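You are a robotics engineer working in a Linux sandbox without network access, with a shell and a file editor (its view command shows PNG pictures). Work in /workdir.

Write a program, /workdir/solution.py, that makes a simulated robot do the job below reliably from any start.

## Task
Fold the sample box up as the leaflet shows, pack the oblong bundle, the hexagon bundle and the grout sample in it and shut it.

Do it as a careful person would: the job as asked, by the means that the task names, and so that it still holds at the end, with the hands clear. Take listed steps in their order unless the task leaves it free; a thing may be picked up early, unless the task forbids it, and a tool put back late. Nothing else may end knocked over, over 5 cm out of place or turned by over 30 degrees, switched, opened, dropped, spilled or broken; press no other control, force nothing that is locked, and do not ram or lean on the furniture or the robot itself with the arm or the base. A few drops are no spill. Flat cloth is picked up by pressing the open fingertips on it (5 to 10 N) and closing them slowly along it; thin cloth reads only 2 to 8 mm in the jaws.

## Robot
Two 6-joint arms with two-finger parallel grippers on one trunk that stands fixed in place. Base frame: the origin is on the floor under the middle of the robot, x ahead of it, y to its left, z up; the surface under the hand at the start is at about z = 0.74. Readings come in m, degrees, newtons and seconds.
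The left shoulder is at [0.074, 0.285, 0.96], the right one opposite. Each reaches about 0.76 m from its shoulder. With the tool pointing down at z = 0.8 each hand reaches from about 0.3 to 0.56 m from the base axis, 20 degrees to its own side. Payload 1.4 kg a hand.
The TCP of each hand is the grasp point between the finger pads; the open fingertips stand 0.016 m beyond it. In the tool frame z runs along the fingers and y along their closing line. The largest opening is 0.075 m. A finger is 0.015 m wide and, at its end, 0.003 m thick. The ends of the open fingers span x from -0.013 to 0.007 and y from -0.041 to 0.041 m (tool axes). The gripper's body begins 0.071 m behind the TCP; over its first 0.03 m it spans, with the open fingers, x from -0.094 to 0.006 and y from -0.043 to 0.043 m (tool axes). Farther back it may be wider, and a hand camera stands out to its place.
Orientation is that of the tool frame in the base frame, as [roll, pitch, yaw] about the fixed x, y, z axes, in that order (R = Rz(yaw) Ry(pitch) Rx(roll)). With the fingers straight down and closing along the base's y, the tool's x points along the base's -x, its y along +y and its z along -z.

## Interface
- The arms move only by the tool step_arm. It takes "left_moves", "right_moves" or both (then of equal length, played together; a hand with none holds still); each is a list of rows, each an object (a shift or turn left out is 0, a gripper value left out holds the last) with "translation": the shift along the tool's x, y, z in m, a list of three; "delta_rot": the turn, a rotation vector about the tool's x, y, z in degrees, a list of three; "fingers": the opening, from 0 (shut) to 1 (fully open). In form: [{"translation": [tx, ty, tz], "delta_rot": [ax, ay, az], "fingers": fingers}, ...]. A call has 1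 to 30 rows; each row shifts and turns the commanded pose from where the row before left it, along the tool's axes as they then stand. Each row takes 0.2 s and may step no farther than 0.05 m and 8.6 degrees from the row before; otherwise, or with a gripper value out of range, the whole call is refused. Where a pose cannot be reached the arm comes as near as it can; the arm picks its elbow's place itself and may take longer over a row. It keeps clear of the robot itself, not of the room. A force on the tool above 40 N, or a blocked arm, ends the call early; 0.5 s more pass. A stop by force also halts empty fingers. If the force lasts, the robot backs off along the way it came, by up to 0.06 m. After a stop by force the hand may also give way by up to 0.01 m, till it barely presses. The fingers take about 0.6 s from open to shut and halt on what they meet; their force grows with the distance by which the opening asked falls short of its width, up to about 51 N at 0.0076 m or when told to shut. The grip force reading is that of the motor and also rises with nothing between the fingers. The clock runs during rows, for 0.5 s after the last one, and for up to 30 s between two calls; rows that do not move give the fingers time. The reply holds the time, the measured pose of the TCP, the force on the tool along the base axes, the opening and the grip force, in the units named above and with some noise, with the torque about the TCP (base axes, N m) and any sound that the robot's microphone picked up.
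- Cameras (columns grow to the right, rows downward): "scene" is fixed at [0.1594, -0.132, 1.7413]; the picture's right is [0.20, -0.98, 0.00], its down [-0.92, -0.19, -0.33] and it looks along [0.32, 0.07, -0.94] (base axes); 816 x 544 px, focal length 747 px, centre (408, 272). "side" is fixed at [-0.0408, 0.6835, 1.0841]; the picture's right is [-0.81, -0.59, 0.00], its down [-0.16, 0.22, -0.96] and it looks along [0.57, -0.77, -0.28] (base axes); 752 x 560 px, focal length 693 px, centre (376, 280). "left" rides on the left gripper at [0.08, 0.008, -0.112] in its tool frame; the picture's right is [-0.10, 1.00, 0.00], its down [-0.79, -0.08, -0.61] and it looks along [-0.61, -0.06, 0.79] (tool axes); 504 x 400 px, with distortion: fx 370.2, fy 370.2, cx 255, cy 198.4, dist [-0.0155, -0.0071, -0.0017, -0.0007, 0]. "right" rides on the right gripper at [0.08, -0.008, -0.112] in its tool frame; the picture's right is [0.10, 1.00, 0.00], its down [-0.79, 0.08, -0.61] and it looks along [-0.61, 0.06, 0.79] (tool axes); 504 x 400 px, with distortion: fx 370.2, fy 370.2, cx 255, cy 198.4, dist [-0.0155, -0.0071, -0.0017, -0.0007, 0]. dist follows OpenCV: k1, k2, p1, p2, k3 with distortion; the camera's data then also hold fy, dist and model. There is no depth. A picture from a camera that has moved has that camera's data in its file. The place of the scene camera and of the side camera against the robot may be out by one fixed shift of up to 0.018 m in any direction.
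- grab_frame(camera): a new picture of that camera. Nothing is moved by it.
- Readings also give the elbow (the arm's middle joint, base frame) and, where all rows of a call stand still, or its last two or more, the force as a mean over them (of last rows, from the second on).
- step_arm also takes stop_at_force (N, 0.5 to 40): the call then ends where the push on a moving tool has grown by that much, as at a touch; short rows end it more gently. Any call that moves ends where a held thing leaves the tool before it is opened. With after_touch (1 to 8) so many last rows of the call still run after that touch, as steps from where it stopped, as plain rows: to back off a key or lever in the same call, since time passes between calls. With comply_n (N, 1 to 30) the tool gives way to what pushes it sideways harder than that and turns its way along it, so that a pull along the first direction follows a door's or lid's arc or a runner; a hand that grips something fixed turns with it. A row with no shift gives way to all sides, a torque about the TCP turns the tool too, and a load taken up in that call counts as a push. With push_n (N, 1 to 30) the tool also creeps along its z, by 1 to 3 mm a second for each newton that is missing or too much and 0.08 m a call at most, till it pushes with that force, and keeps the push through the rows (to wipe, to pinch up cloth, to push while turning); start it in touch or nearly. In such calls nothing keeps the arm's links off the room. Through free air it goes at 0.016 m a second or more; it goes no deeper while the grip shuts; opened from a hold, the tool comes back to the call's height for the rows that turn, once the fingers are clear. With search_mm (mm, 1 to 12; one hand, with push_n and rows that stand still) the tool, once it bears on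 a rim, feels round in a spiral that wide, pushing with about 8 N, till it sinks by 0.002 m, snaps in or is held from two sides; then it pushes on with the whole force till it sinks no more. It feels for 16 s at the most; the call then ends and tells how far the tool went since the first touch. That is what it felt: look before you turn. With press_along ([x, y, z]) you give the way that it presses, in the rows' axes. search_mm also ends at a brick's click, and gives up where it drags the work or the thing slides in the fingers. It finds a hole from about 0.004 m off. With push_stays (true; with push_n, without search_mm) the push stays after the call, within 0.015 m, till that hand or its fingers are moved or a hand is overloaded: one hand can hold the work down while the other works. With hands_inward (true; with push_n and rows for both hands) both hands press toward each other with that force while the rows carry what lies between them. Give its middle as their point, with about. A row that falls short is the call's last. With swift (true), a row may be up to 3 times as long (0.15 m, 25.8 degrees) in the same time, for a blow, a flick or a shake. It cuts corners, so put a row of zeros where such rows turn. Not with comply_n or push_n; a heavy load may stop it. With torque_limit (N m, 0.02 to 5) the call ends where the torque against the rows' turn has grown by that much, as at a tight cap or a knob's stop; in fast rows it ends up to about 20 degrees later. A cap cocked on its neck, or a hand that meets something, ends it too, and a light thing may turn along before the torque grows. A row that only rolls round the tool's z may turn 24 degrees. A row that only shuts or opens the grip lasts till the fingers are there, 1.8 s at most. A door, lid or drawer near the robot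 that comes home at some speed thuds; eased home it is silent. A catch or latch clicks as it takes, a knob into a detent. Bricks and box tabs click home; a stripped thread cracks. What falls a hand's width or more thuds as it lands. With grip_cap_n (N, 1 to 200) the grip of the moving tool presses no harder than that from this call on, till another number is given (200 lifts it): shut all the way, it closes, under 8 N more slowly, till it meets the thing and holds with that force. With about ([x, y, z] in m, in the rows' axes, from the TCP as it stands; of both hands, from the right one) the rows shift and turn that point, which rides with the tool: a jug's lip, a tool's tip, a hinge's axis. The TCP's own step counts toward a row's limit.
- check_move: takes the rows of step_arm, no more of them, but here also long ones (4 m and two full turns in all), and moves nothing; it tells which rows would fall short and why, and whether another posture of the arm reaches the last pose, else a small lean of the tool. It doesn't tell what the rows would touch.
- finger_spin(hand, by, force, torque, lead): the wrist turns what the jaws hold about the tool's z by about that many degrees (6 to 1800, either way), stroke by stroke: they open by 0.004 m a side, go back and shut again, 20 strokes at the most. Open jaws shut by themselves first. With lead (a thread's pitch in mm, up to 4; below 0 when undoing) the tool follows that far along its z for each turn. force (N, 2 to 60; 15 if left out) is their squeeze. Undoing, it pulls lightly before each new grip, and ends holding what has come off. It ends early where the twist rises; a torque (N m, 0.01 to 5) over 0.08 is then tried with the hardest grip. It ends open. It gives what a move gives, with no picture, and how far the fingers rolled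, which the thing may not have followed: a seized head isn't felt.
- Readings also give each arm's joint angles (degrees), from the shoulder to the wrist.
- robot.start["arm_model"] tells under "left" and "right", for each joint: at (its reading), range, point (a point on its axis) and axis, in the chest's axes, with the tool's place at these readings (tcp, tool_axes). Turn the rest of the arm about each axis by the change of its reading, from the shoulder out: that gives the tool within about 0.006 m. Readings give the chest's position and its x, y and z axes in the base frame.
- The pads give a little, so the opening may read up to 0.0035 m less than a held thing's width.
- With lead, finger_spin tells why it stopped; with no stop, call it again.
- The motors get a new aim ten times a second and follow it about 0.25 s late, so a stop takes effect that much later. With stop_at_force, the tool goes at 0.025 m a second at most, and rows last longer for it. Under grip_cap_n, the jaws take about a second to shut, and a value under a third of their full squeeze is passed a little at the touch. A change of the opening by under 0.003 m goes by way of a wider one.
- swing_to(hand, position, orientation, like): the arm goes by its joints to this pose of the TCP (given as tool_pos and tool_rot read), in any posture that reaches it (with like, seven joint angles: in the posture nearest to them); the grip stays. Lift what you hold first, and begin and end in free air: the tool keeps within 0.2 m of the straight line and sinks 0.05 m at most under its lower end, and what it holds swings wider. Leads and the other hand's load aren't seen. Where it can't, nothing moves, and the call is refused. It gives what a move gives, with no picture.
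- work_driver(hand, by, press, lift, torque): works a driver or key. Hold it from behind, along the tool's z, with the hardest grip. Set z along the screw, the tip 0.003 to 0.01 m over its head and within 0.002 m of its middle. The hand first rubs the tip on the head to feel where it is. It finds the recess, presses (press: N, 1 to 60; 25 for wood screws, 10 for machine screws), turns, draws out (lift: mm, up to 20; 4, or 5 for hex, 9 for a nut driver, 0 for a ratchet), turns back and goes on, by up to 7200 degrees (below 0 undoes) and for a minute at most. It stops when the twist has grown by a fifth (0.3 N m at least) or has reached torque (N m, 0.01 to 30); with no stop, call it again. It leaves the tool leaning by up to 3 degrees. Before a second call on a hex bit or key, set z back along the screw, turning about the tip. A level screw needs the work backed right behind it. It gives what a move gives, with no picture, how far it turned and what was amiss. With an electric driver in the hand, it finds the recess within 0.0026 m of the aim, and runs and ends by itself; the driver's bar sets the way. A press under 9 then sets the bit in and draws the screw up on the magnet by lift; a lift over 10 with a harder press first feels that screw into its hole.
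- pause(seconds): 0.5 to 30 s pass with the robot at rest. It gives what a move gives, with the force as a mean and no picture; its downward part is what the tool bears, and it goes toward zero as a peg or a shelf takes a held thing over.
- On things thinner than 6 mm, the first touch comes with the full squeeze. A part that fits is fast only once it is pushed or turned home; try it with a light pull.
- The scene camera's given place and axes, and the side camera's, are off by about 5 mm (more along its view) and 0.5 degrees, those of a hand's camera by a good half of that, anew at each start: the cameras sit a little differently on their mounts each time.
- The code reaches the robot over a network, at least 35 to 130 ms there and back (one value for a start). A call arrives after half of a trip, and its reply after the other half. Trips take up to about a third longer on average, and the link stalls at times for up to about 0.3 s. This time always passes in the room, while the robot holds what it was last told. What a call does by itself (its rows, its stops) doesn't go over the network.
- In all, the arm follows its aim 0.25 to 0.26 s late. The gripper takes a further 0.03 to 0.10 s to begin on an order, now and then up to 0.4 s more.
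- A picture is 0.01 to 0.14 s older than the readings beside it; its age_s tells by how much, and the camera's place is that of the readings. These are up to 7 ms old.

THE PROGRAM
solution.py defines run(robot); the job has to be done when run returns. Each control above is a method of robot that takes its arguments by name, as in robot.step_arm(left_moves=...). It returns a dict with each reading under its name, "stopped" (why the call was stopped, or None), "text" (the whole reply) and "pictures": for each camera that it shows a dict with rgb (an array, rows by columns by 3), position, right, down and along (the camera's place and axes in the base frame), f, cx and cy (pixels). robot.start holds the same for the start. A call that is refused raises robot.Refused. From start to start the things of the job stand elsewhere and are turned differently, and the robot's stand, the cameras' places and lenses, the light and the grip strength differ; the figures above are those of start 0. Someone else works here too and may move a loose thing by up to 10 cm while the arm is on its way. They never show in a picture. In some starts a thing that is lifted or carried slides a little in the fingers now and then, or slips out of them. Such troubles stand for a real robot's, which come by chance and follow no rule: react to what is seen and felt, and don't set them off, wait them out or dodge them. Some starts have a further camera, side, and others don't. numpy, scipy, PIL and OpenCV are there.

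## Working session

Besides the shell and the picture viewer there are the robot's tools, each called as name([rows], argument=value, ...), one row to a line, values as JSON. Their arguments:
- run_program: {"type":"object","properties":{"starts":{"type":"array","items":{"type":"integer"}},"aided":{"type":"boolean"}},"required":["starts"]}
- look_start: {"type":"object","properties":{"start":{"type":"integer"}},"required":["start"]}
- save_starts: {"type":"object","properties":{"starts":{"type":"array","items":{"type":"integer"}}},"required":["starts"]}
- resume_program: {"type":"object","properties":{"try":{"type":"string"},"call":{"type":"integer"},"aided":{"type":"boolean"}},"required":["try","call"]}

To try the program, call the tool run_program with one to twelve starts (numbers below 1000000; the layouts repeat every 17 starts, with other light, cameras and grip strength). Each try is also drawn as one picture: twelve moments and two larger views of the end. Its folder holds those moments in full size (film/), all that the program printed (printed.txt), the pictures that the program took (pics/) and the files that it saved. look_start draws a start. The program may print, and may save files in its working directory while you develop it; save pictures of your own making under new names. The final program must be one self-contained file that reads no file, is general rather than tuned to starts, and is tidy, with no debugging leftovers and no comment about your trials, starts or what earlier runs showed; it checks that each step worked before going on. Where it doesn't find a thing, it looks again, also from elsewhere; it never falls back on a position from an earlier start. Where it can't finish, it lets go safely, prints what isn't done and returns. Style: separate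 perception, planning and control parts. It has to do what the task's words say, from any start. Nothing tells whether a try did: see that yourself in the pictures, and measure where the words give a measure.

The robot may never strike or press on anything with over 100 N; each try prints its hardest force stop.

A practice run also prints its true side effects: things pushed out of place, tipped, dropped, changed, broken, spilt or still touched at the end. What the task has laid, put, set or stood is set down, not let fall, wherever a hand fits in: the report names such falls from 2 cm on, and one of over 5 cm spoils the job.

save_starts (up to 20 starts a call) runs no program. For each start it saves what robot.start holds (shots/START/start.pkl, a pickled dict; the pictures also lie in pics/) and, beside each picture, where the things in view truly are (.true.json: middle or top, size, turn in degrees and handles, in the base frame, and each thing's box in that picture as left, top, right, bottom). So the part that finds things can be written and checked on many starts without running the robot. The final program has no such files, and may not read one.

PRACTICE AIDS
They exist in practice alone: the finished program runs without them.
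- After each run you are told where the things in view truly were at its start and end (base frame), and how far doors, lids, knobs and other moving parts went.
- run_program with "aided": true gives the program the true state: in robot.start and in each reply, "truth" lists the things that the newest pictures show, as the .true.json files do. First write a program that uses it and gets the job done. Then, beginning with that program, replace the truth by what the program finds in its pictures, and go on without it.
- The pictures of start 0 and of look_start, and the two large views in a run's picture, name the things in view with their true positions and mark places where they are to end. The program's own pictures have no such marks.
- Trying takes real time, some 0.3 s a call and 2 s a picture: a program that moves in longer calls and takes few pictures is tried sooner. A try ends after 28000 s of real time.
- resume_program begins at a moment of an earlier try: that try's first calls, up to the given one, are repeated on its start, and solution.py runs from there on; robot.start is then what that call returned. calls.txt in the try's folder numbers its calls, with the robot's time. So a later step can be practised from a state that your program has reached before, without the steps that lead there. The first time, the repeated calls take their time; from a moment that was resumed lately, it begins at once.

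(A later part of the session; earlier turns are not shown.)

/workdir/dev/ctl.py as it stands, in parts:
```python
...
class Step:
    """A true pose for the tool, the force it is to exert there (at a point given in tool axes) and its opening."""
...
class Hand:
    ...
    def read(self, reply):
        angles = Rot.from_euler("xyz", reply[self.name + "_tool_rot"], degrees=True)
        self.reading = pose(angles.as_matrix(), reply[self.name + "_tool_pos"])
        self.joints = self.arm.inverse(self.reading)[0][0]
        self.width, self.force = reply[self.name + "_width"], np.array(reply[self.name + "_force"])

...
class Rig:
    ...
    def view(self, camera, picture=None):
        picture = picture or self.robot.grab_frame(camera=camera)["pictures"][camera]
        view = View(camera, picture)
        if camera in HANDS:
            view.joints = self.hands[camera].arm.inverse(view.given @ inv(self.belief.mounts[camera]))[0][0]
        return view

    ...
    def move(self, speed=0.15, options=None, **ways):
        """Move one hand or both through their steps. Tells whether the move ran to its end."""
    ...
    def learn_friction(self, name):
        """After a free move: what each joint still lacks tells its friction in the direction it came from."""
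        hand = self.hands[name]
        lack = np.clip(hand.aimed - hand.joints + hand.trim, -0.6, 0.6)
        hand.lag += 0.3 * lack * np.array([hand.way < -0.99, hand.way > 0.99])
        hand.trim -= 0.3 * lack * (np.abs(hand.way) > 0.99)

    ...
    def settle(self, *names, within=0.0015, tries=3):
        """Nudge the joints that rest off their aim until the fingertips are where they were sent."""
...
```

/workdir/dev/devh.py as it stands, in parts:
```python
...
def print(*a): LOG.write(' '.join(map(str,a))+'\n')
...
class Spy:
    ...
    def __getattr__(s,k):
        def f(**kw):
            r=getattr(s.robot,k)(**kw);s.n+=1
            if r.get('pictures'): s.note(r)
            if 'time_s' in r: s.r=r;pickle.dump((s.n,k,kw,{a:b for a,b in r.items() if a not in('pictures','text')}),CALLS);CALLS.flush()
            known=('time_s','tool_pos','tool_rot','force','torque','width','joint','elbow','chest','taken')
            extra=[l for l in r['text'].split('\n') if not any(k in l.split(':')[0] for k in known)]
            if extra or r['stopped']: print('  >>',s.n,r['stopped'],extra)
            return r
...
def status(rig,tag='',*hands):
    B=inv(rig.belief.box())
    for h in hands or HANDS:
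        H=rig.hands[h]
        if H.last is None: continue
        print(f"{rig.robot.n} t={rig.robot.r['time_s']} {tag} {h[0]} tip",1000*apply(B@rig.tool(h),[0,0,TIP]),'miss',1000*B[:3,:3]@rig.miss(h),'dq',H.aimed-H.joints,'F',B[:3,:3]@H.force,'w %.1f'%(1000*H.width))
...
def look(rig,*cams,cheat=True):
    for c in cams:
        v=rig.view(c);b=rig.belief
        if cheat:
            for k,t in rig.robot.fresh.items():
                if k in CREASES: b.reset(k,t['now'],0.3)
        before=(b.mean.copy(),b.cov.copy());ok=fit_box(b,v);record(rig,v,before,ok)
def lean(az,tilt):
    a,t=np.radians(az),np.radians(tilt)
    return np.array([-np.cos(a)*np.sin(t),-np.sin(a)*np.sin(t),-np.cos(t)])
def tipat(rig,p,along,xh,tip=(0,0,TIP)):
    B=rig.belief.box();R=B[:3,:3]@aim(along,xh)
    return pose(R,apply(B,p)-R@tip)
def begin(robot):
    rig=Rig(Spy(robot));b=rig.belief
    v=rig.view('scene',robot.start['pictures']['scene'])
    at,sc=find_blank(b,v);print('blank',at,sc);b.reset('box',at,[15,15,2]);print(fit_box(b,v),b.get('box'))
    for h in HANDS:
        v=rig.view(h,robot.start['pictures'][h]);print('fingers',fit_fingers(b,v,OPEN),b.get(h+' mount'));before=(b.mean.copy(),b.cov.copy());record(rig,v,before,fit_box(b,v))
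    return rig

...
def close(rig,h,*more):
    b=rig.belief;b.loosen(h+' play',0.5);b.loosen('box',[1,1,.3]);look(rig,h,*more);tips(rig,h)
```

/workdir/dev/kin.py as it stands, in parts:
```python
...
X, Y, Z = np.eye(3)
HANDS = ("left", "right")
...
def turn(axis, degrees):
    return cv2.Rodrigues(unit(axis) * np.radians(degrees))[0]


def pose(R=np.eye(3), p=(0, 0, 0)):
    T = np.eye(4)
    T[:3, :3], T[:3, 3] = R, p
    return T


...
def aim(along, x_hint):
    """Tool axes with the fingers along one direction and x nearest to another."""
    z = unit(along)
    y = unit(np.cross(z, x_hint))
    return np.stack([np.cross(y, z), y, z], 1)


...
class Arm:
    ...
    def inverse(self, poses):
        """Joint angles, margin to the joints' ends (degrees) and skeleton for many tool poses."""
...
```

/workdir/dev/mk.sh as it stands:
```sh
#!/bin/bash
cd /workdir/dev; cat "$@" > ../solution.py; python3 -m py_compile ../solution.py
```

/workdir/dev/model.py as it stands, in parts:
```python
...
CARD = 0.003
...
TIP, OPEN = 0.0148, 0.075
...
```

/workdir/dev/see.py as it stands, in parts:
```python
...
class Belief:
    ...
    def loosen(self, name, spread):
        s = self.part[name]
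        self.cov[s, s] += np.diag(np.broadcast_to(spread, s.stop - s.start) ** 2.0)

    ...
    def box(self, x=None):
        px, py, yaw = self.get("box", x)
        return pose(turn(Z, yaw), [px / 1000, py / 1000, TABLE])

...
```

```bash
cd /workdir; tail -n +15 runs/008*/log.txt
```

```text
8 LOOK right ok [428.3  -3.9   9.3] ([0.431, -0.001], 9.0, 0) 
10 LOOK right ok [427.8  -4.4   9.3] ([0.431, -0.001], 9.0, 0) 
13 t=23.8 hover r tip [-111.1   -0.1   14. ] miss [ 0.7  0.4 -0. ] dq [ 0.1  0.1 -0.1 -0.   0.3  0. ] F [ 0.2  0.6 -0.7] w 75.1
14 LOOK right ok [427.4  -4.4   9.2] ([0.431, -0.001], 9.0, 0) 
     tips [-148.9   -1.6   13.1] [-73.9  -1.3  14.6] roll -1.1 pitch 0.0 err [-1.7  1.  -0.3  2.4  0.2  0.3] grip 0.1
15 t=26.0 touch r tip [-110.8    1.9    2.7] miss [-0.2 -1.9 -3.7] dq [ 0.   0.7 -0.1 -0.   0.3 -0.1] F [0.5 0.6 4.9] w 75.1
16 LOOK right ok [427.1  -4.4   9.1] ([0.431, -0.001], 9.0, 0) 
     tips [-147.1    0.6    3.1] [-72.1   0.4   5.3] roll -1.7 pitch -0.6 err [-1.8  0.8 -0.2  2.5  0.2  0.2] grip 0.0
17 t=28.7 down r tip [-112.4    1.4    2.4] miss [ 1.4 -1.4 -0.4] dq [ 0.1  0.2 -0.2  0.1  0.9  0.1] F [ 0.5 -1.1 15.7] w 75.1
18 LOOK right ok [426.7  -4.4   9. ] ([0.431, -0.001], 9.0, 0) 
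     tips [-146.9   -0.     3. ] [-71.8  -0.4   4.6] roll -1.3 pitch -0.8 err [-2.2  0.6 -0.3  2.5  0.3  0.1] grip 0.1
19 t=30.4 down2 r tip [-110.     0.5    3.1] miss [-1.  -0.5 -1.1] dq [ 0.3  0.3 -0.1  0.2  0.6  0.1] F [ 2.  -1.  16.1] w 75.1
20 LOOK right ok [426.6  -4.3   9. ] ([0.431, -0.001], 9.0, 0) 
     tips [-146.8   -0.7    2.8] [-71.7  -1.1   4.6] roll -1.3 pitch -0.7 err [-2.4  0.5 -0.2  2.6  0.3  0. ] grip 0.1
21 t=33.4 squeeze r tip [-106.1   -0.1    3.3] miss [-1.9  0.1 -1.2] dq [ 0.3 -0.3  0.8 -0.8  0.   0. ] F [ 0.5 -0.6 19.3] w 69.0
22 LOOK right ok [426.6  -4.3   9. ] ([0.43, -0.001], 9.0, 0) 
     tips [-140.9   -0.9    2.9] [-72.   -1.2   4.3] roll -1.2 pitch 0.1 err [-2.4  0.4 -0.1  2.7  0.2  0. ] grip 6.1
23 t=36.4 roll6 r tip [-98.9  -0.8   5.5] miss [-8.9  0.8  1.4] dq [ 0.5 -0.4  0.7  0.7 -1.5  0.5] F [-0.2 -0.8 17.4] w 47.1
24 LOOK right ok [426.3  -4.4   9. ] ([0.427, 0.0], 9.0, 0) 
     tips [-119.    -0.6    8. ] [-72.   -0.7   4.7] roll 3.9 pitch 0.2 err [-2.5  0.4 -0.3  2.4  0.2  0.1] grip 0.1
25 t=38.8 roll14 r tip [-84.5   1.4   4.3] miss [-11.7  -1.4   5. ] dq [ 0.6 -0.4  0.4  2.1 -1.3  0.9] F [ 1.8  0.8 19.2] w 11.8
26 LOOK right ok [425.9  -4.5   9. ] ([0.421, 0.0], 9.0, 0) 
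     tips [-86.1   1.1   4.8] [-74.5   1.2   2.5] roll 11.1 pitch -0.7 err [-2.5  0.6 -0.4  1.8  0.2  0.3] grip 0.0
  >> 27 stopped in row 4 (right hand): the force on the tool passed its limit at 40 N (the readings are from after the stop); the commanded pose is now the measured one ['stops so far: 1, the hardest at 40 N', 'stopped in row 4 (right hand): the force on the tool passed its limit at 40 N (the readings are from after the stop); the commanded pose is now the measured one']
28 LOOK right ok [426.   -4.6   9. ] ([0.425, 0.005], 8.0, 0) 
     tips [-72.4   6.5   4.8] [-72.3   6.5   4.7] roll 24.3 pitch -0.7 err [-1.9  0.6 -0.4  1.9 -0.3  0.3] grip 0.0
  >> 29 None ['stops so far: 1, the hardest at 40 N']
29 t=46.4 back r tip [-91.1  23.7   4.9] miss [-19.9 -23.7  -1.9] dq [0.9 0.5 0.7 5.5 2.7 2.3] F [ 7.1  2.5 15. ] w 74.6
30 LOOK right NO [426.   -4.6   9. ] ([0.442, 0.017], 5.0, 0) 
     tips [-128.4   22.8    3.1] [-53.9  24.7   6.8] roll -2.9 pitch -6.3 err [-1.7  0.7 -0.3  2.1 -0.5  0.5] grip 0.2
  >> 31 None ['stops so far: 1, the hardest at 40 N']
31 t=50.4 squeeze r tip [-96.6  22.9   2.5] miss [ -6.9 -22.9   0.5] dq [-0.1 -0.4  1.5  2.4  3.9  1.5] F [ 0.7  2.7 16.1] w 48.6
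32 LOOK right ok [427.5  -3.8   8.3] ([0.442, 0.017], 5.0, 0) 
33 LOOK side ok [430.9  -3.8   5.8] ([0.442, 0.016], 5.0, 0) 
     tips [-133.2   18.7    1.4] [-84.8  22.8   0.8] roll 0.7 pitch -5.3 err [-0.9  1.  -0.4  2.5 -1.   1.3] grip 4.0
```

```bash
cd /workdir; cat > dev/e6.py <<'E'
def straddle(rig,H,o,rho,w,f=0.0,fingers=None,xs=1,dz=0.0,side=0.0,pitch=0.0,share=0.0):
    """inner fingertip at H (box frame); o = outward"""
    B=rig.belief.box();o=np.array(o,float);r=np.radians(rho)
    z=-Z*np.cos(r)+o*np.sin(r);c=o*np.cos(r)+Z*np.sin(r)
    R=aim(z,xs*np.cross(c,z));s=np.sign(R[:,1]@c);R=R@turn(Y,pitch)
    at=np.array([0,-s*w/2,TIP]);P=np.array(H)+[0,0,dz]
    return Step(B@pose(R,P-R@at),B[:3,:3]@(-f*Z+side*o),at*[1,1-2*share,1],fingers)
def ang(rig,h='right',c='near'):
    rig.view(h);return rig.robot.T[c]['now']
def relook(rig,h='right'):
    b=rig.belief;b.loosen('box',[8,8,2]);look(rig,h)
def run(robot):
    rig=begin(robot);b=rig.belief;Hr=rig.hands['right']
    for i,(u,vr,tl,xh) in enumerate([(-0.06,-0.1,0,-X),(-0.05,-0.06,15,turn(Z,50)@-X)]):
        rig.move(left=tipat(rig,[-0.02,0.2,0.12],lean(120,tl),-X),right=tipat(rig,[u,vr,0.12],lean(-120,tl),xh))
        for h in HANDS: rig.learn_friction(h)
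        look(rig,'left','right')
    for r0,cap,press,yaw,share in((-3,8,20,0,.2),(-3,14,28,0,.2),(-3,4,14,0,.2),(-3,10,24,20,.2)):
        print('TRIAL',r0,cap,press,yaw)
        o=turn(Z,yaw)@-X;H=np.array([-0.1465,0,CARD])-0.075*o
        S=lambda rho,w,f=0,fingers=None,**k:straddle(rig,H,o,rho,w,f,fingers,xs=1,**k)
        w=0.075
        rig.move(right=S(r0,w,fingers=1,dz=0.06));relook(rig)
        rig.move(right=S(r0,w,dz=0.012));look(rig,'right');rig.settle('right')
        rig.move(0.03,right=[S(r0,w,dz=-0.003),S(r0,w,press,share=share)]);status(rig,'down','right');close(rig,'right')
        rig.move(0.03,dict(grip_cap_n=cap),right=[S(r0,0.069,press,0.062/OPEN,share=share)]*7);status(rig,'squeeze','right');close(rig,'right')
        rig.move(0.1,right=[S(20,0.068,press)]);status(rig,'roll','right');a=ang(rig);print('ANGLE',a,'grip',rig.robot.r['right_finger_force'])
        rig.move(0.1,right=[S(20,0.068,3,1),S(20,0.075,0,1),S(10,0.075,dz=0.05)]);a=ang(rig);print('REST',a)
        if a>3: return
    def L(z,f=0):
        return Step(tipat(rig,[0.02,0.04,z],lean(110,22),turn(Z,110)@X),[0,0,-f],fingers=1)
    for face,tilt,push,press in(('inner',15,7,1),('inner',30,10,3),('edge',5,8,1),('outer',25,8,1)):
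        print('TRIAL',face,tilt,push,press)
        along=lean(180,tilt)
        if face=='edge': xh,tip,f=X,np.array([0.006,0,TIP]),0
        elif face=='outer': xh,tip,f=-Y,np.array([0,0,TIP]),0
        else: xh,f=-Y,0.4;tip=np.array([0,-np.sign(aim(along,xh)[0,1])*f*OPEN/2,TIP])
        if face=='edge': xh=X@turn(Z,0)
        def S(u,z,F=(0,0,0)): return Step(tipat(rig,[u,-0.04,z],along,xh,tip),b.box()[:3,:3]@np.array(F,float),tip,f)
        m=Hr.arm.inverse(S(-.15,0).tool)[1];print('margin',m)
        if m<3: continue
        rig.move(left=L(0.07),right=S(-0.15,0.07));relook(rig)
        rig.move(left=L(0.015),right=S(-0.149,0.014));look(rig,'left','right');rig.settle('left','right')
        rig.move(0.03,left=[L(0),L(0.003,25)],right=[S(-0.149,-0.002),S(-0.149,0,(0,0,-press))]);status(rig,'down');close(rig,'right')
        rig.move(0.03,right=[S(-0.1425,0,(push,0,-press))]*3);status(rig,'push','right');close(rig,'right')
        def arc(a):
            c,s=np.cos(np.radians(a)),np.sin(np.radians(a))
            return S(-0.0915-0.051*c,0.051*s,(push*c+1.5*s,0,-push*s+1.5*c))
        rig.move(0.05,right=[arc(a) for a in (0,8,16,24)]);status(rig,'arc','right');print('ANGLE',ang(rig))
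        rig.move(0.1,right=[S(-0.16,0.03),S(-0.16,0.06)]);a=ang(rig);print('REST',a)
        rig.move(0.05,left=[L(0.003),L(0.04)])
        if a>3: return
E
dev/mk.sh kin.py model.py see.py ctl.py devh.py e6.py
```

```text
(no output)
```

run_program(starts=[9], aided=true)

```text
start 9: the program ran to its end; ended at 60 s after 36 calls; force stops 0; side effects: none; picture: runs/009_start9/film.png
truly, at the start (base frame, m): sample box middle [0.431, -0.001, 0.741], turned 9.0 degrees; oblong bundle middle [0.42, -0.293, 0.75], turned 106.0 degrees; sample box inside top [0.43, 0.001, 0.743], turned 9.0 degrees; hexagon bundle middle [0.314, -0.195, 0.75], turned 2.0 degrees; grout sample middle [0.696, -0.176, 0.755], turned 122.0 degrees; sample box left back ear middle [0.298, 0.086, 0.741], turned to 0.0 degrees (shut 90.0, open 0.0); sample box left side middle [0.315, -0.02, 0.741], turned to 0.0 degrees (shut 90.0, open 0.0); sample box left front ear middle [0.333, -0.126, 0.741], turned to -0.0 degrees (shut 90.0, open 0.0); sample box back wall middle [0.413, 0.105, 0.741], turned to -0.0 degrees (shut 90.0, open 0.0); sample box left lid wing middle [0.291, 0.192, 0.741], turned to 0.0 degrees (shut 90.0, open 0.0); sample box inner wall middle [0.457, -0.163, 0.741], turned to -0.0 degrees (shut 90.0, open 0.0); sample box wall top middle [0.453, -0.135, 0.741], turned to -0.0 degrees (shut 90.0, open 0.0); sample box front wall middle [0.448, -0.106, 0.741], turned to -0.0 degrees (shut 90.0, open 0.0); sample box lid middle [0.397, 0.206, 0.741], turned to 0.0 degrees (shut 90.0, open 0.0); sample box right back ear middle [0.529, 0.124, 0.741], turned to 0.0 degrees (shut 90.0, open 0.0); sample box right side middle [0.546, 0.019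, 0.741], turned to 0.0 degrees (shut 90.0, open 0.0)
truly, at the end (base frame, m): sample box middle [0.427, -0.001, 0.741], turned 9.0 degrees; oblong bundle middle [0.42, -0.293, 0.75], turned 106.0 degrees; sample box inside top [0.427, 0.001, 0.743], turned 9.0 degrees; hexagon bundle middle [0.314, -0.195, 0.75], turned 2.0 degrees; grout sample middle [0.696, -0.176, 0.755], turned 122.0 degrees; sample box left side middle [0.312, -0.02, 0.746], turned to 9.3 degrees (shut 90.0, open 0.0); sample box left back ear middle [0.295, 0.086, 0.746], turned to 0.1 degrees (shut 90.0, open 0.0); sample box left front ear middle [0.329, -0.126, 0.746], turned to 0.0 degrees (shut 90.0, open 0.0); sample box lid middle [0.394, 0.206, 0.742], turned to -0.1 degrees (shut 90.0, open 0.0); sample box left lid wing middle [0.288, 0.192, 0.742], turned to 0.0 degrees (shut 90.0, open 0.0); sample box lid flap middle [0.378, 0.302, 0.742], turned to 0.0 degrees (shut 90.0, open 0.0); sample box back wall middle [0.41, 0.105, 0.742], turned to 0.1 degrees (shut 90.0, open 0.0); sample box front wall middle [0.445, -0.107, 0.742], turned to 0.0 degrees (shut 90.0, open 0.0); sample box right lid wing middle [0.498, 0.226, 0.742], turned to -0.0 degrees (shut 90.0, open 0.0); sample box wall top middle [0.449, -0.135, 0.742], turned to -0.0 degrees (shut 90.0, open 0.0); sample box inner wall middle [0.454, -0.163, 0.742], turned to -0.0 degrees (shut 90.0, open 0.0)
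truly, parts that move: sample box left back ear turns from 90 (shut) to 0 (open) degrees: 0 at the start, 0 to 0.1 on the way, 0.1 at the end; sample box left side turns from 90 (shut) to 0 (open) degrees: 0 at the start, 0 to 29.9 on the way, 9.3 at the end; sample box left front ear turns from 90 (shut) to 0 (open) degrees: -0 at the start, -0 to -0 on the way, 0 at the end; sample box back wall turns from 90 (shut) to 0 (open) degrees: -0 at the start, -0 to 0.1 on the way, 0.1 at the end; sample box left lid wing turns from 90 (shut) to 0 (open) degrees: 0 at the start, 0 to 0 on the way, 0 at the end; sample box inner wall turns from 90 (shut) to 0 (open) degrees: -0 at the start, -0 to -0 on the way, -0 at the end; sample box wall top turns from 90 (shut) to 0 (open) degrees: -0 at the start, -0 to -0 on the way, -0 at the end; sample box front wall turns from 90 (shut) to 0 (open) degrees: -0 at the start, -0 to -0 on the way, 0 at the end
```

```bash
cd /workdir; grep -v LOOK runs/009*/log.txt | tail -n +5 | cut -c1-190
```

```text
TRIAL -3 8 20 0
14 t=29.7 down r tip [-111.4    2.7   -0.1] miss [ 2.5 -2.7  1.1] dq [-0.1  0.1 -0.2  0.3  1.  -0.1] F [ 5.2  1.6 19.6] w 74.3
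     tips [-145.5    1.4   -0.6] [-71.3   1.    2.9] roll -2.7 pitch -1.0 err [-1.8  1.1 -0.8  2.5 -0.5  0.7] grip 0.0
16 t=33.2 squeeze r tip [-109.     1.3    0.2] miss [ 3.1 -1.3  1. ] dq [ 0.   0.2 -0.5  0.4  1.  -0.1] F [-0.6 -2.8 20.9] w 68.6
     tips [-141.7    1.1   -0.2] [-73.1   0.9   2.8] roll -2.5 pitch -0.9 err [-1.9  1.  -0.9  2.5 -0.4  0.6] grip 9.1
18 t=36.6 roll r tip [-101.6   -1.4   10.6] miss [-1.9  1.4  4.1] dq [ 0.1  0.1 -0.8  1.3 -1.2  0.1] F [-2.  -1.3 19.3] w 60.8
ANGLE 0.1 grip 0.1
REST 0.1
TRIAL -3 14 28 0
29 t=50.0 down r tip [-113.     2.5   -1.2] miss [ 4.1 -2.5  2.3] dq [ 0.1 -0.1 -0.2  0.   1.8  0.4] F [ 4.1 -0.9 24.3] w 74.3
     tips [-145.4    2.2   -0.3] [-71.1   2.1   2.5] roll -2.1 pitch -1.4 err [-1.9  0.9 -1.   2.7 -0.5  0.7] grip 0.1
31 t=53.4 squeeze r tip [-107.8    2.3   -0.7] miss [ 1.9 -2.3  1.9] dq [ 0.1 -0.5  0.6 -0.5  1.1  0.2] F [-1.4 -1.6 27.2] w 69.5
     tips [-141.2    2.1   -0.2] [-71.8   2.1   2.4] roll -2.1 pitch -0.6 err [-2.1  0.6 -1.1  2.8 -0.5  0.8] grip 14.6
33 t=56.7 roll r tip [-102.    -1.    11.5] miss [-1.4  1.   3.2] dq [-0.1  0.  -0.1  0.6 -1.5 -0.1] F [-2.  -0.4 27.8] w 67.2
ANGLE 29.9 grip 9.0
REST 9.3
```

```bash
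cd /workdir; python3 - <<'E'
s=open('dev/e6.py').read()
s=s[:s.index('    for r0,cap,press')]+'''    o=-X;H=np.array([-0.1465,0,CARD])-0.075*o;r0=-3;press=28
    S=lambda rho,w,f=0,fingers=None,**k:straddle(rig,H,o,rho,w,f,fingers,xs=1,**k)
    w=0.075;G=lambda:(rig.robot.r['right_finger_force'],Hr.width)
    rig.move(right=S(r0,w,fingers=1,dz=0.06));relook(rig)
    rig.move(right=S(r0,w,dz=0.012));look(rig,'right');rig.settle('right')
    rig.move(0.03,right=[S(r0,w,dz=-0.003),S(r0,w,press,share=.2)]);status(rig,'down','right');close(rig,'right')
    rig.move(0.03,dict(grip_cap_n=16),right=[S(r0,0.069,press,0.06/OPEN,share=.2)]*7);status(rig,'squeeze','right');close(rig,'right')
    rig.move(0.1,right=[S(26,0.066,press)]);status(rig,'roll','right');a=ang(rig);print('ANGLE',a,G())
    for k in range(3):
        rig.move(0.1,right=[S(26,0.066,20,1),S(26,0.075,20,1),S(0,0.075,20)]);a=ang(rig);print('REST',a);close(rig,'right')
        w=0.02+0.051*np.cos(np.radians(a))
        rig.move(0.03,dict(grip_cap_n=14),right=[S(0,w,press,0.02/OPEN)]*6);a=ang(rig);print('CLOSED',a,G());w=Hr.width
        rig.move(0.03,right=[S(0,w,press)]*6);a=ang(rig);print('CLOSED',a,G());close(rig,'right')
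        if a>80: break
        rig.move(0.1,right=[S(26,Hr.width-0.008,press)]);status(rig,'roll','right');a=ang(rig);print('ANGLE',a,G());close(rig,'right')
    rig.move(0.1,right=[S(0,Hr.width,10,0.8),S(0,0.06,0,0.8),S(0,0.06,dz=0.07)]);a=ang(rig);print('REST',a)
    def P(phi,r=0.012,f=0,fingers=None):
        B=b.box();p=np.radians(phi);d=np.array([-np.cos(p),0,np.sin(p)]);R=aim(-d,-Y)
        return Step(B@pose(R,np.array([-0.0915,0,0.0015])+(r+TIP)*d),[0,0,-f],(0,0,TIP),fingers)
    relook(rig)
    for goal in (100,110,116,122):
        rig.move(right=[P(a,0.06,0,0.35),P(a)]);close(rig,'right')
        rig.move(0.05,dict(grip_cap_n=25),right=[P(a,fingers=0)]*6);status(rig,'pinch','right');print(G())
        rig.move(0.05,right=[P(x,f=4) for x in np.linspace(a,goal,6)]);status(rig,'over','right');print('OVER',goal,ang(rig),G());close(rig,'right')
        rig.move(0.05,right=[P(goal-20,f=2),P(goal-20,fingers=0.4),P(goal-20,fingers=0.4),P(goal-20,0.06)]);a=ang(rig);print('REST',a);relook(rig)
        robot.pause(seconds=6);a=ang(rig);print('LATER',a)
    robot.pause(seconds=30);a=ang(rig);print('LATER',a)
'''
open('dev/e7.py','w').write(s)
E
dev/mk.sh kin.py model.py see.py ctl.py devh.py e7.py
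```

```text
(no output)
```

run_program(starts=[9], aided=true)

```text
start 9: the program ran to its end; ended at 193 s after 101 calls; force stops 2, the hardest at 45 N; side effects: none; picture: runs/010_start9/film.png
truly, at the start (base frame, m): sample box middle [0.431, -0.001, 0.741], turned 9.0 degrees; oblong bundle middle [0.42, -0.293, 0.75], turned 106.0 degrees; sample box inside top [0.43, 0.001, 0.743], turned 9.0 degrees; hexagon bundle middle [0.314, -0.195, 0.75], turned 2.0 degrees; grout sample middle [0.696, -0.176, 0.755], turned 122.0 degrees; sample box left back ear middle [0.298, 0.086, 0.741], turned to 0.0 degrees (shut 90.0, open 0.0); sample box left side middle [0.315, -0.02, 0.741], turned to 0.0 degrees (shut 90.0, open 0.0); sample box left front ear middle [0.333, -0.126, 0.741], turned to -0.0 degrees (shut 90.0, open 0.0); sample box back wall middle [0.413, 0.105, 0.741], turned to -0.0 degrees (shut 90.0, open 0.0); sample box left lid wing middle [0.291, 0.192, 0.741], turned to 0.0 degrees (shut 90.0, open 0.0); sample box inner wall middle [0.457, -0.163, 0.741], turned to -0.0 degrees (shut 90.0, open 0.0); sample box wall top middle [0.453, -0.135, 0.741], turned to -0.0 degrees (shut 90.0, open 0.0); sample box front wall middle [0.448, -0.106, 0.741], turned to -0.0 degrees (shut 90.0, open 0.0); sample box lid middle [0.397, 0.206, 0.741], turned to 0.0 degrees (shut 90.0, open 0.0); sample box right back ear middle [0.529, 0.124, 0.741], turned to 0.0 degrees (shut 90.0, open 0.0); sample box right side middle [0.546, 0.019, 0.741], turned to 0.0 degrees (shut 90.0, open 0.0)
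truly, at the end (base frame, m): sample box middle [0.449, 0.008, 0.741], turned 8.0 degrees; oblong bundle middle [0.42, -0.293, 0.75], turned 106.0 degrees; sample box inside top [0.449, 0.009, 0.743], turned 8.0 degrees; hexagon bundle middle [0.314, -0.195, 0.75], turned 2.0 degrees; grout sample middle [0.696, -0.176, 0.755], turned 122.0 degrees; sample box left side middle [0.334, -0.009, 0.748], turned to 15.2 degrees (shut 90.0, open 0.0); sample box left back ear middle [0.319, 0.097, 0.748], turned to 0.1 degrees (shut 90.0, open 0.0); sample box left front ear middle [0.35, -0.115, 0.748], turned to 0.0 degrees (shut 90.0, open 0.0); sample box lid middle [0.419, 0.215, 0.741], turned to -0.0 degrees (shut 90.0, open 0.0); sample box left lid wing middle [0.313, 0.203, 0.742], turned to 0.1 degrees (shut 90.0, open 0.0); sample box back wall middle [0.434, 0.114, 0.741], turned to 0.0 degrees (shut 90.0, open 0.0); sample box front wall middle [0.465, -0.099, 0.742], turned to 0.1 degrees (shut 90.0, open 0.0); sample box wall top middle [0.469, -0.127, 0.742], turned to -0.1 degrees (shut 90.0, open 0.0); sample box lid flap middle [0.405, 0.311, 0.741], turned to -0.0 degrees (shut 90.0, open 0.0); sample box inner wall middle [0.473, -0.155, 0.742], turned to -0.0 degrees (shut 90.0, open 0.0); sample box right lid wing middle [0.525, 0.233, 0.742], turned to 0.0 degrees (shut 90.0, open 0.0)
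truly, parts that move: sample box left back ear turns from 90 (shut) to 0 (open) degrees: 0 at the start, 0 to 0.1 on the way, 0.1 at the end; sample box left side turns from 90 (shut) to 0 (open) degrees: 0 at the start, 0 to 42.9 on the way, 15.2 at the end; sample box left front ear turns from 90 (shut) to 0 (open) degrees: -0 at the start, -0 to -0 on the way, 0 at the end; sample box back wall turns from 90 (shut) to 0 (open) degrees: -0 at the start, -0 to 0.2 on the way, 0 at the end; sample box left lid wing turns from 90 (shut) to 0 (open) degrees: 0 at the start, 0 to 0.1 on the way, 0.1 at the end; sample box inner wall turns from 90 (shut) to 0 (open) degrees: -0 at the start, -0 to -0 on the way, -0 at the end; sample box wall top turns from 90 (shut) to 0 (open) degrees: -0 at the start, -0.1 to -0 on the way, -0.1 at the end; sample box front wall turns from 90 (shut) to 0 (open) degrees: -0 at the start, -0 to 0.3 on the way, 0.1 at the end
```

```bash
cd /workdir; grep -v LOOK runs/010*/log.txt | tail -n +5 | cut -c1-190
```

```text
14 t=28.9 down r tip [-112.6    3.5   -1.6] miss [ 3.6 -3.5  2.6] dq [-0.  -0.1 -0.3  0.5  1.6  0. ] F [ 1.3 -1.1 23. ] w 74.7
     tips [-145.9    2.2   -0.9] [-71.3   1.8   2.2] roll -2.4 pitch -1.5 err [-1.8  1.  -0.9  2.3 -0.4  0.8] grip 0.1
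16 t=32.6 squeeze r tip [-108.7    1.5   -1.6] miss [ 2.7 -1.5  2.8] dq [-0.1 -0.5  0.2 -0.1  0.7 -0.2] F [-0.3 -2.2 28. ] w 70.2
     tips [-141.4    1.3   -0.8] [-71.3   1.    2.3] roll -2.5 pitch -0.5 err [-2.   0.6 -1.   2.3 -0.4  0.7] grip 14.7
18 t=36.1 roll r tip [-103.5   -1.7   12.2] miss [2.3 1.7 5.2] dq [ 0.  -0.4 -0.   0.2 -1.   0. ] F [ 2.3  1.9 26.8] w 61.0
ANGLE 37.5 (8.2, 0.061)
REST 14.5
     tips [-152.6    2.1    4.2] [-77.8   1.9   2.1] roll 1.6 pitch -0.8 err [-1.6  1.  -0.8  2.2 -0.5  0.8] grip 0.0
CLOSED 15.0 (14.3, 0.0628)
CLOSED 15.0 (14.6, 0.0628)
     tips [-141.9   -0.    -0.3] [-79.1  -0.1  -1.9] roll 1.5 pitch -0.2 err [-1.6  1.  -0.9  2.2 -0.5  0.8] grip 14.6
28 t=47.3 roll r tip [-108.6   -1.4    9.9] miss [12.5  1.4  5.1] dq [-0.3 -1.4  0.3 -1.6  1.   0.6] F [ 0.8  1.4 24.4] w 46.9
ANGLE 42.9 (6.5, 0.0469)
     tips [-134.7   -1.5   25.3] [-94.   -1.7   2. ] roll 29.9 pitch 1.2 err [-1.1  0.9 -0.7  3.4 -0.9  1.2] grip 6.5
REST 16.5
     tips [-166.7    1.2    8.6] [-92.6   0.4   2.6] roll 4.6 pitch -0.7 err [-1.3  1.  -0.9  2.8 -0.7  1. ] grip 0.1
CLOSED 15.4 (5.2, 0.0481)
CLOSED 16.9 (14.9, 0.0476)
     tips [-142.    -0.9    1.8] [-94.5  -1.4  -2. ] roll 4.7 pitch 0.4 err [-1.4  1.  -0.9  2.8 -0.7  1. ] grip 14.9
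  >> 39 stopped in row 5 (right hand): the force on the tool passed its limit at 45 N (the readings are from after the stop); the commanded pose is now the measured one ['stops so far: 1, th
ANGLE 17.3 (0.1, 0.0439)
     tips [-132.9   -2.2   27.9] [-95.   -2.9   5.7] roll 30.5 pitch 1.6 err [-1.2  1.2 -0.9  2.7 -0.7  0.6] grip 0.1
  >> 42 None ['stops so far: 1, the hardest at 45 N']
REST 14.3
     tips [-168.7    0.5    4.3] [-94.5   0.9  -1.4] roll 4.4 pitch -0.8 err [-1.   1.2 -0.4  3.  -1.1  1. ] grip 0.1
  >> 45 None ['stops so far: 1, the hardest at 45 N']
CLOSED 13.1 (15.0, 0.0473)
  >> 47 None ['stops so far: 1, the hardest at 45 N']
CLOSED 14.4 (14.5, 0.0472)
     tips [-144.1   -1.7   -2.3] [-97.1  -0.9  -6.8] roll 5.4 pitch 0.5 err [-0.9  1.2 -0.4  3.1 -1.2  1.1] grip 14.5
  >> 50 stopped in row 4 (right hand): the force on the tool passed its limit at 43 N (the readings are from after the stop); the commanded pose is now the measured one ['stops so far: 2, th
ANGLE 39.0 (4.7, 0.0438)
     tips [-129.3    4.5   32.1] [-91.1   4.9  10.7] roll 29.3 pitch -0.0 err [-0.7  0.9 -0.8  3.4 -1.4  0.7] grip 4.7
  >> 53 None ['stops so far: 2, the hardest at 45 N']
REST 18.7
  >> 56 None ["right hand out of reach, approached as far as the arm can: row 8 (row 8: the arm would meet the robot's body; short by 0.006 m and 6.0 degrees)", 'stops so far: 2, the hardest
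     tips [-141.3   -4.6   17.4] [-122.5   -4.5   37.1] roll -46.3 pitch -0.6 err [-1.2  1.3 -0.7  2.9 -1.2  0.9] grip 0.0
  >> 58 None ["right hand out of reach, approached as far as the arm can: row 1 (row 1: the arm would meet the robot's body; short by 0.009 m and 4.0 degrees)", 'stops so far: 2, the hardest
(7.5, 0.0)
  >> 59 None ["right hand out of reach, approached as far as the arm can: row 1 (row 1: the arm would meet the robot's body; short by 0.011 m and 4.0 degrees)", 'stops so far: 2, the hardest
OVER 100 18.9 (10.3, 0.0)
     tips [-132.9   -4.6   26.4] [-132.9   -4.6   26.4] roll -46.4 pitch -0.5 err [-1.2  1.3 -0.6  2.9 -1.2  1. ] grip 10.3
  >> 62 None ['stops so far: 2, the hardest at 45 N']
REST 15.4
LATER 15.4
  >> 66 None ["right hand out of reach, approached as far as the arm can: row 7 (row 7: the arm would meet the robot's body; short by 0.007 m and 6.0 degrees)", 'stops so far: 2, the hardest
     tips [-139.8   -5.3   19.4] [-122.1   -5.1   38.4] roll -47.0 pitch 0.5 err [-1.3  1.3 -0.8  3.  -1.2  0.9] grip 0.0
  >> 68 None ["right hand out of reach, approached as far as the arm can: row 1 (row 1: the arm would meet the robot's body; short by 0.008 m and 4.0 degrees)", 'stops so far: 2, the hardest
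(28.4, 0.0)
  >> 69 None ["right hand out of reach, approached as far as the arm can: row 1 (row 1: the arm would meet the robot's body; short by 0.011 m and 4.0 degrees)", 'stops so far: 2, the hardest
OVER 110 15.4 (27.9, 0.0)
     tips [-131.1   -6.1   27.3] [-131.1   -6.1   27.3] roll -47.4 pitch 0.6 err [-1.3  1.3 -0.7  3.  -1.2  0.9] grip 27.9
  >> 72 None ['stops so far: 2, the hardest at 45 N']
REST 15.2
LATER 15.2
  >> 76 None ["right hand out of reach, approached as far as the arm can: row 8 (row 8: the arm would meet the robot's body; short by 0.009 m and 7.0 degrees)", 'stops so far: 2, the hardest
     tips [-136.3   -3.4   18.3] [-118.6   -3.5   37.3] roll -47.0 pitch 0.4 err [-1.5  1.3 -0.7  3.  -1.1  1. ] grip 0.1
  >> 78 None ["right hand out of reach, approached as far as the arm can: row 1 (row 1: the arm would meet the robot's body; short by 0.009 m and 4.0 degrees)", 'stops so far: 2, the hardest
(0.0, 0.0141)
  >> 79 None ["right hand out of reach, approached as far as the arm can: row 1 (row 1: the arm would meet the robot's body; short by 0.011 m and 4.0 degrees)", 'stops so far: 2, the hardest
OVER 116 15.2 (35.5, 0.0001)
     tips [-127.9   -4.4   26.5] [-127.9   -4.4   26.6] roll -47.1 pitch 0.6 err [-1.5  1.3 -0.7  3.  -1.1  0.9] grip 35.5
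  >> 82 None ['stops so far: 2, the hardest at 45 N']
REST 15.2
LATER 15.2
  >> 86 None ["right hand out of reach, approached as far as the arm can: row 9 (row 9: the arm would meet the robot's body; short by 0.008 m and 7.0 degrees)", 'stops so far: 2, the hardest
     tips [-135.1   -3.5   17.3] [-117.7   -3.6   36. ] roll -47.1 pitch 0.7 err [-1.5  1.3 -0.5  3.  -1.   1. ] grip 0.1
  >> 88 None ["right hand out of reach, approached as far as the arm can: row 1 (row 1: the arm would meet the robot's body; short by 0.008 m and 4.0 degrees)", 'stops so far: 2, the hardest
(0.0, 0.01)
  >> 89 None ["right hand out of reach, approached as far as the arm can: row 1 (row 1: the arm would meet the robot's body; short by 0.01 m and 4.0 degrees)", 'stops so far: 2, the hardest 
OVER 122 15.2 (36.5, 0.0)
     tips [-127.6   -5.1   24.4] [-127.6   -5.1   24.4] roll -47.1 pitch 0.7 err [-1.5  1.2 -0.5  2.9 -1.   1. ] grip 36.5
  >> 92 None ['stops so far: 2, the hardest at 45 N']
REST 15.2
LATER 15.2
LATER 15.2
```

```bash
cd /workdir; python3 - <<'E'
s=open('dev/e7.py').read()
s=s[:s.index('    for k in range(3):')]+'''    rig.move(0.1,right=[S(26,0.066,10,1),S(26,0.075,0,1),S(10,0.075,dz=0.06)]);a=ang(rig);print('REST',a);relook(rig)
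    def L(z,f=0):
        return Step(tipat(rig,[0.04,0.05,z],lean(80,25),turn(Z,80)@X),[0,0,-f],fingers=1)
    def P(phi,r=0.044,off=0.0,f=0,tilt=32):
        p=np.radians(phi);d=np.array([-np.cos(p),0,np.sin(p)]);n=np.array([np.sin(p),0,np.cos(p)])
        pt=np.array([-0.0915,-0.03,0.0015])+r*d-(0.004+off)*n;pt[2]=max(pt[2],0.003)
        return Step(tipat(rig,pt,lean(195,tilt),turn(Z,15)@-Y),b.box()[:3,:3]@(f*n),fingers=0)
    print(Hr.arm.inverse([P(x).tool for x in(10,90,150)])[1],rig.hands['left'].arm.inverse(L(0).tool)[1])
    rig.move(left=L(0.06),right=P(40,0.09));look(rig,'left','right')
    rig.move(left=L(0.012),right=P(a,0.062,0.004));rig.move(0.03,left=[L(0),L(0.003,22)]);look(rig,'right')
    rig.move(0.04,right=[P(a,0.044,0.004)]);status(rig,'under');close(rig,'right')
    for goal in (60,90,105,120,135,150):
        rig.move(0.06,right=[P(x,f=4) for x in np.linspace(a,goal,8)]);status(rig,'over','right');print('OVER',goal,ang(rig))
        if goal==90:
            robot.pause(seconds=20);print('HELD',ang(rig))
        rig.move(0.06,right=[P(x,off=0.003) for x in np.linspace(goal,max(15,goal*0.6-20),6)]);a=ang(rig);print('REST',a);close(rig,'right')
    robot.pause(seconds=30);a=ang(rig);print('LATER',a)
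'''
open('dev/e8.py','w').write(s)
s=open('dev/devh.py').read()
s=s.replace("'chest','taken')","'chest','taken','stops so far')")
open('dev/devh.py','w').write(s)
E
dev/mk.sh kin.py model.py see.py ctl.py devh.py e8.py
```

```text
(no output)
```

run_program(starts=[9], aided=true)

```text
start 9: the program ran to its end; ended at 152 s after 64 calls; force stops 0; side effects: sample box is still touched; picture: runs/011_start9/film.png
truly, at the start (base frame, m): sample box middle [0.431, -0.001, 0.741], turned 9.0 degrees; oblong bundle middle [0.42, -0.293, 0.75], turned 106.0 degrees; sample box inside top [0.43, 0.001, 0.743], turned 9.0 degrees; hexagon bundle middle [0.314, -0.195, 0.75], turned 2.0 degrees; grout sample middle [0.696, -0.176, 0.755], turned 122.0 degrees; sample box left back ear middle [0.298, 0.086, 0.741], turned to 0.0 degrees (shut 90.0, open 0.0); sample box left side middle [0.315, -0.02, 0.741], turned to 0.0 degrees (shut 90.0, open 0.0); sample box left front ear middle [0.333, -0.126, 0.741], turned to -0.0 degrees (shut 90.0, open 0.0); sample box back wall middle [0.413, 0.105, 0.741], turned to -0.0 degrees (shut 90.0, open 0.0); sample box left lid wing middle [0.291, 0.192, 0.741], turned to 0.0 degrees (shut 90.0, open 0.0); sample box inner wall middle [0.457, -0.163, 0.741], turned to -0.0 degrees (shut 90.0, open 0.0); sample box wall top middle [0.453, -0.135, 0.741], turned to -0.0 degrees (shut 90.0, open 0.0); sample box front wall middle [0.448, -0.106, 0.741], turned to -0.0 degrees (shut 90.0, open 0.0); sample box lid middle [0.397, 0.206, 0.741], turned to 0.0 degrees (shut 90.0, open 0.0); sample box right back ear middle [0.529, 0.124, 0.741], turned to 0.0 degrees (shut 90.0, open 0.0); sample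 box right side middle [0.546, 0.019, 0.741], turned to 0.0 degrees (shut 90.0, open 0.0)
truly, at the end (base frame, m): sample box middle [0.429, -0.002, 0.741], turned 9.0 degrees; oblong bundle middle [0.42, -0.293, 0.75], turned 106.0 degrees; sample box inside top [0.429, 0.0, 0.743], turned 9.0 degrees; hexagon bundle middle [0.314, -0.195, 0.75], turned 2.0 degrees; grout sample middle [0.696, -0.176, 0.755], turned 122.0 degrees; sample box left side middle [0.332, -0.017, 0.766], turned to 74.1 degrees (shut 90.0, open 0.0); sample box back wall middle [0.412, 0.104, 0.741], turned to 0.1 degrees (shut 90.0, open 0.0); sample box left front ear middle [0.349, -0.124, 0.766], turned to -1.0 degrees (shut 90.0, open 0.0); sample box right back ear middle [0.528, 0.122, 0.742], turned to 0.1 degrees (shut 90.0, open 0.0); sample box right side middle [0.545, 0.017, 0.742], turned to 0.1 degrees (shut 90.0, open 0.0); sample box left back ear middle [0.315, 0.088, 0.766], turned to -1.0 degrees (shut 90.0, open 0.0); sample box front wall middle [0.447, -0.108, 0.742], turned to -0.0 degrees (shut 90.0, open 0.0); sample box lid middle [0.396, 0.205, 0.742], turned to -0.1 degrees (shut 90.0, open 0.0); sample box wall top middle [0.451, -0.136, 0.742], turned to -0.0 degrees (shut 90.0, open 0.0); sample box right lid wing middle [0.501, 0.225, 0.742], turned to 0.0 degrees (shut 90.0, open 0.0); sample box right front ear middle [0.562, -0.089, 0.742], turned to -0.0 degrees (shut 90.0, open 0.0)
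truly, parts that move: sample box left back ear turns from 90 (shut) to 0 (open) degrees: 0 at the start, -11.5 to 0.1 on the way, -1 at the end; sample box left side turns from 90 (shut) to 0 (open) degrees: 0 at the start, 0 to 140.8 on the way, 74.1 at the end; sample box left front ear turns from 90 (shut) to 0 (open) degrees: -0 at the start, -11.6 to -0 on the way, -1 at the end; sample box back wall turns from 90 (shut) to 0 (open) degrees: -0 at the start, -0 to 0.1 on the way, 0.1 at the end; sample box left lid wing turns from 90 (shut) to 0 (open) degrees: 0 at the start, 0 to 0 on the way, 0 at the end; sample box inner wall turns from 90 (shut) to 0 (open) degrees: -0 at the start, -0 to -0 on the way, -0 at the end; sample box wall top turns from 90 (shut) to 0 (open) degrees: -0 at the start, -0 to -0 on the way, -0 at the end; sample box front wall turns from 90 (shut) to 0 (open) degrees: -0 at the start, -0 to -0 on the way, -0 at the end
```

```bash
cd /workdir; grep -v "LOOK\|tips" runs/011*/log.txt | tail -n +5 | cut -c1-170
```

```text
14 t=32.9 down r tip [-114.3    1.4   -2.2] miss [ 5.3 -1.4  3.3] dq [-0.  -0.3 -0.2 -0.1  1.5  0.1] F [ 2.2  0.3 23. ] w 74.7
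16 t=36.5 squeeze r tip [-109.     1.    -1.9] miss [ 3.  -1.   3.1] dq [ 0.1 -0.4  0.1 -0.1  1.   0. ] F [-0.9 -1.9 28.3] w 69.7
18 t=39.6 roll r tip [-101.1   -1.2   13.8] miss [-0.   1.2  3.6] dq [-0.1  0.1 -0.1  0.5 -1.6  0. ] F [-3.  -2.7 27.7] w 64.1
ANGLE 38.6 (7.2, 0.0641)
REST 13.8
[34.  40.8 47.1] [56.7]
  >> 23 None ["right hand out of reach, approached as far as the arm can: row 6 (row 6: the arm would meet the robot's body; short by 0.011 m and 6.0 degrees)"]
  >> 26 None ["right hand out of reach, approached as far as the arm can: row 2 (row 2: the arm would meet the robot's body; short by 0.022 m and 6.0 degrees)"]
29 t=61.6 under l tip [38.9 47.5  3.5] miss [ 1.5  2.5 -0.5] dq [-0.3 -0.6  1.5 -1.6 -0.1 -0.1] F [ 1.6 -0.8 21.4] w 75.1
29 t=61.6 under r tip [-142.5  -32.8    2.8] miss [6.4 2.8 1.4] dq [-0.6  0.3 -0.6 -1.1  0.1  0.3] F [-8.2 -1.1 11.6] w 0.1
31 t=65.5 over r tip [-123.7  -33.5   33.9] miss [6.7 3.5 3.7] dq [-0.8 -0.2 -0.6 -0.8 -0.5  0.1] F [-7.8 -0.7 -1.1] w 0.1
OVER 60 47.9
REST 17.4
36 t=71.6 over r tip [-100.1  -36.1   40.9] miss [4.6 6.1 4.6] dq [-0.4 -0.7 -0.3 -1.  -1.   0.3] F [-6.4 -4.4  2.1] w 0.1
OVER 90 78.6
HELD 81.4
REST 46.6
42 t=97.9 over r tip [-84.1 -26.8  43.6] miss [ 0.1 -3.2  1.5] dq [-0.5 -0.6  0.1  0.7 -0.3  0.6] F [-5.2 -0.4  1.3] w 0.1
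OVER 105 102.2
REST 51.2
47 t=104.1 over r tip [-70.9 -27.8  41.1] miss [-2.1 -2.2  0.5] dq [-0.1 -0.5  0.   1.  -0.2  0.8] F [-4.1 -0.2  2.6] w 0.1
OVER 120 119.8
REST 60.0
52 t=110.3 over r tip [-58.8 -26.1  37.7] miss [-4.4 -3.9 -2.3] dq [-0.2 -0.4  0.3  1.2 -0.6  0.9] F [-3.8 -0.9  2.9] w 0.1
OVER 135 134.1
REST 67.9
57 t=116.7 over r tip [-55.3 -26.4  32.2] miss [-0.1 -3.6 -5.3] dq [-0.8  0.6 -0.2  0.3 -1.   0.7] F [-6.5 -1.6  8.4] w 0.1
OVER 150 140.8
REST 74.1
LATER 74.1
```

```bash
cd /workdir; python3 - <<'E'
s=open('dev/e8.py').read()
s=s[:s.index('    for goal in (60')].replace('tilt=32','tilt=25')+'''    for goal,hold in ((92,0),(92,0),(92,5),(92,15),(92,30),(92,60),(92,120),(125,0),(125,15),(125,30)):
        rig.move(0.08,right=[P(x,f=4) for x in np.linspace(a,goal,8)]);t0=time.time()
        for k in range(0,hold,30): robot.pause(seconds=min(30,hold))
        print('OVER',goal,hold,ang(rig),'wall',round(time.time()-t0,1))
        rig.move(0.1,right=[P(x,off=0.003) for x in np.linspace(goal,a-8,6)]);a=ang(rig);print('REST',a)
    r=robot.check_move(right_moves=[dict(translation=[0,0,-0.1]),dict(translation=[0,0.25,0]),dict(translation=[0,-0.5,0]),dict(translation=[0,0.25,0.1])]);print(r)
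'''
open('dev/e9.py','w').write(s)
E
dev/mk.sh kin.py model.py see.py ctl.py devh.py e9.py
```

```text
(no output)
```

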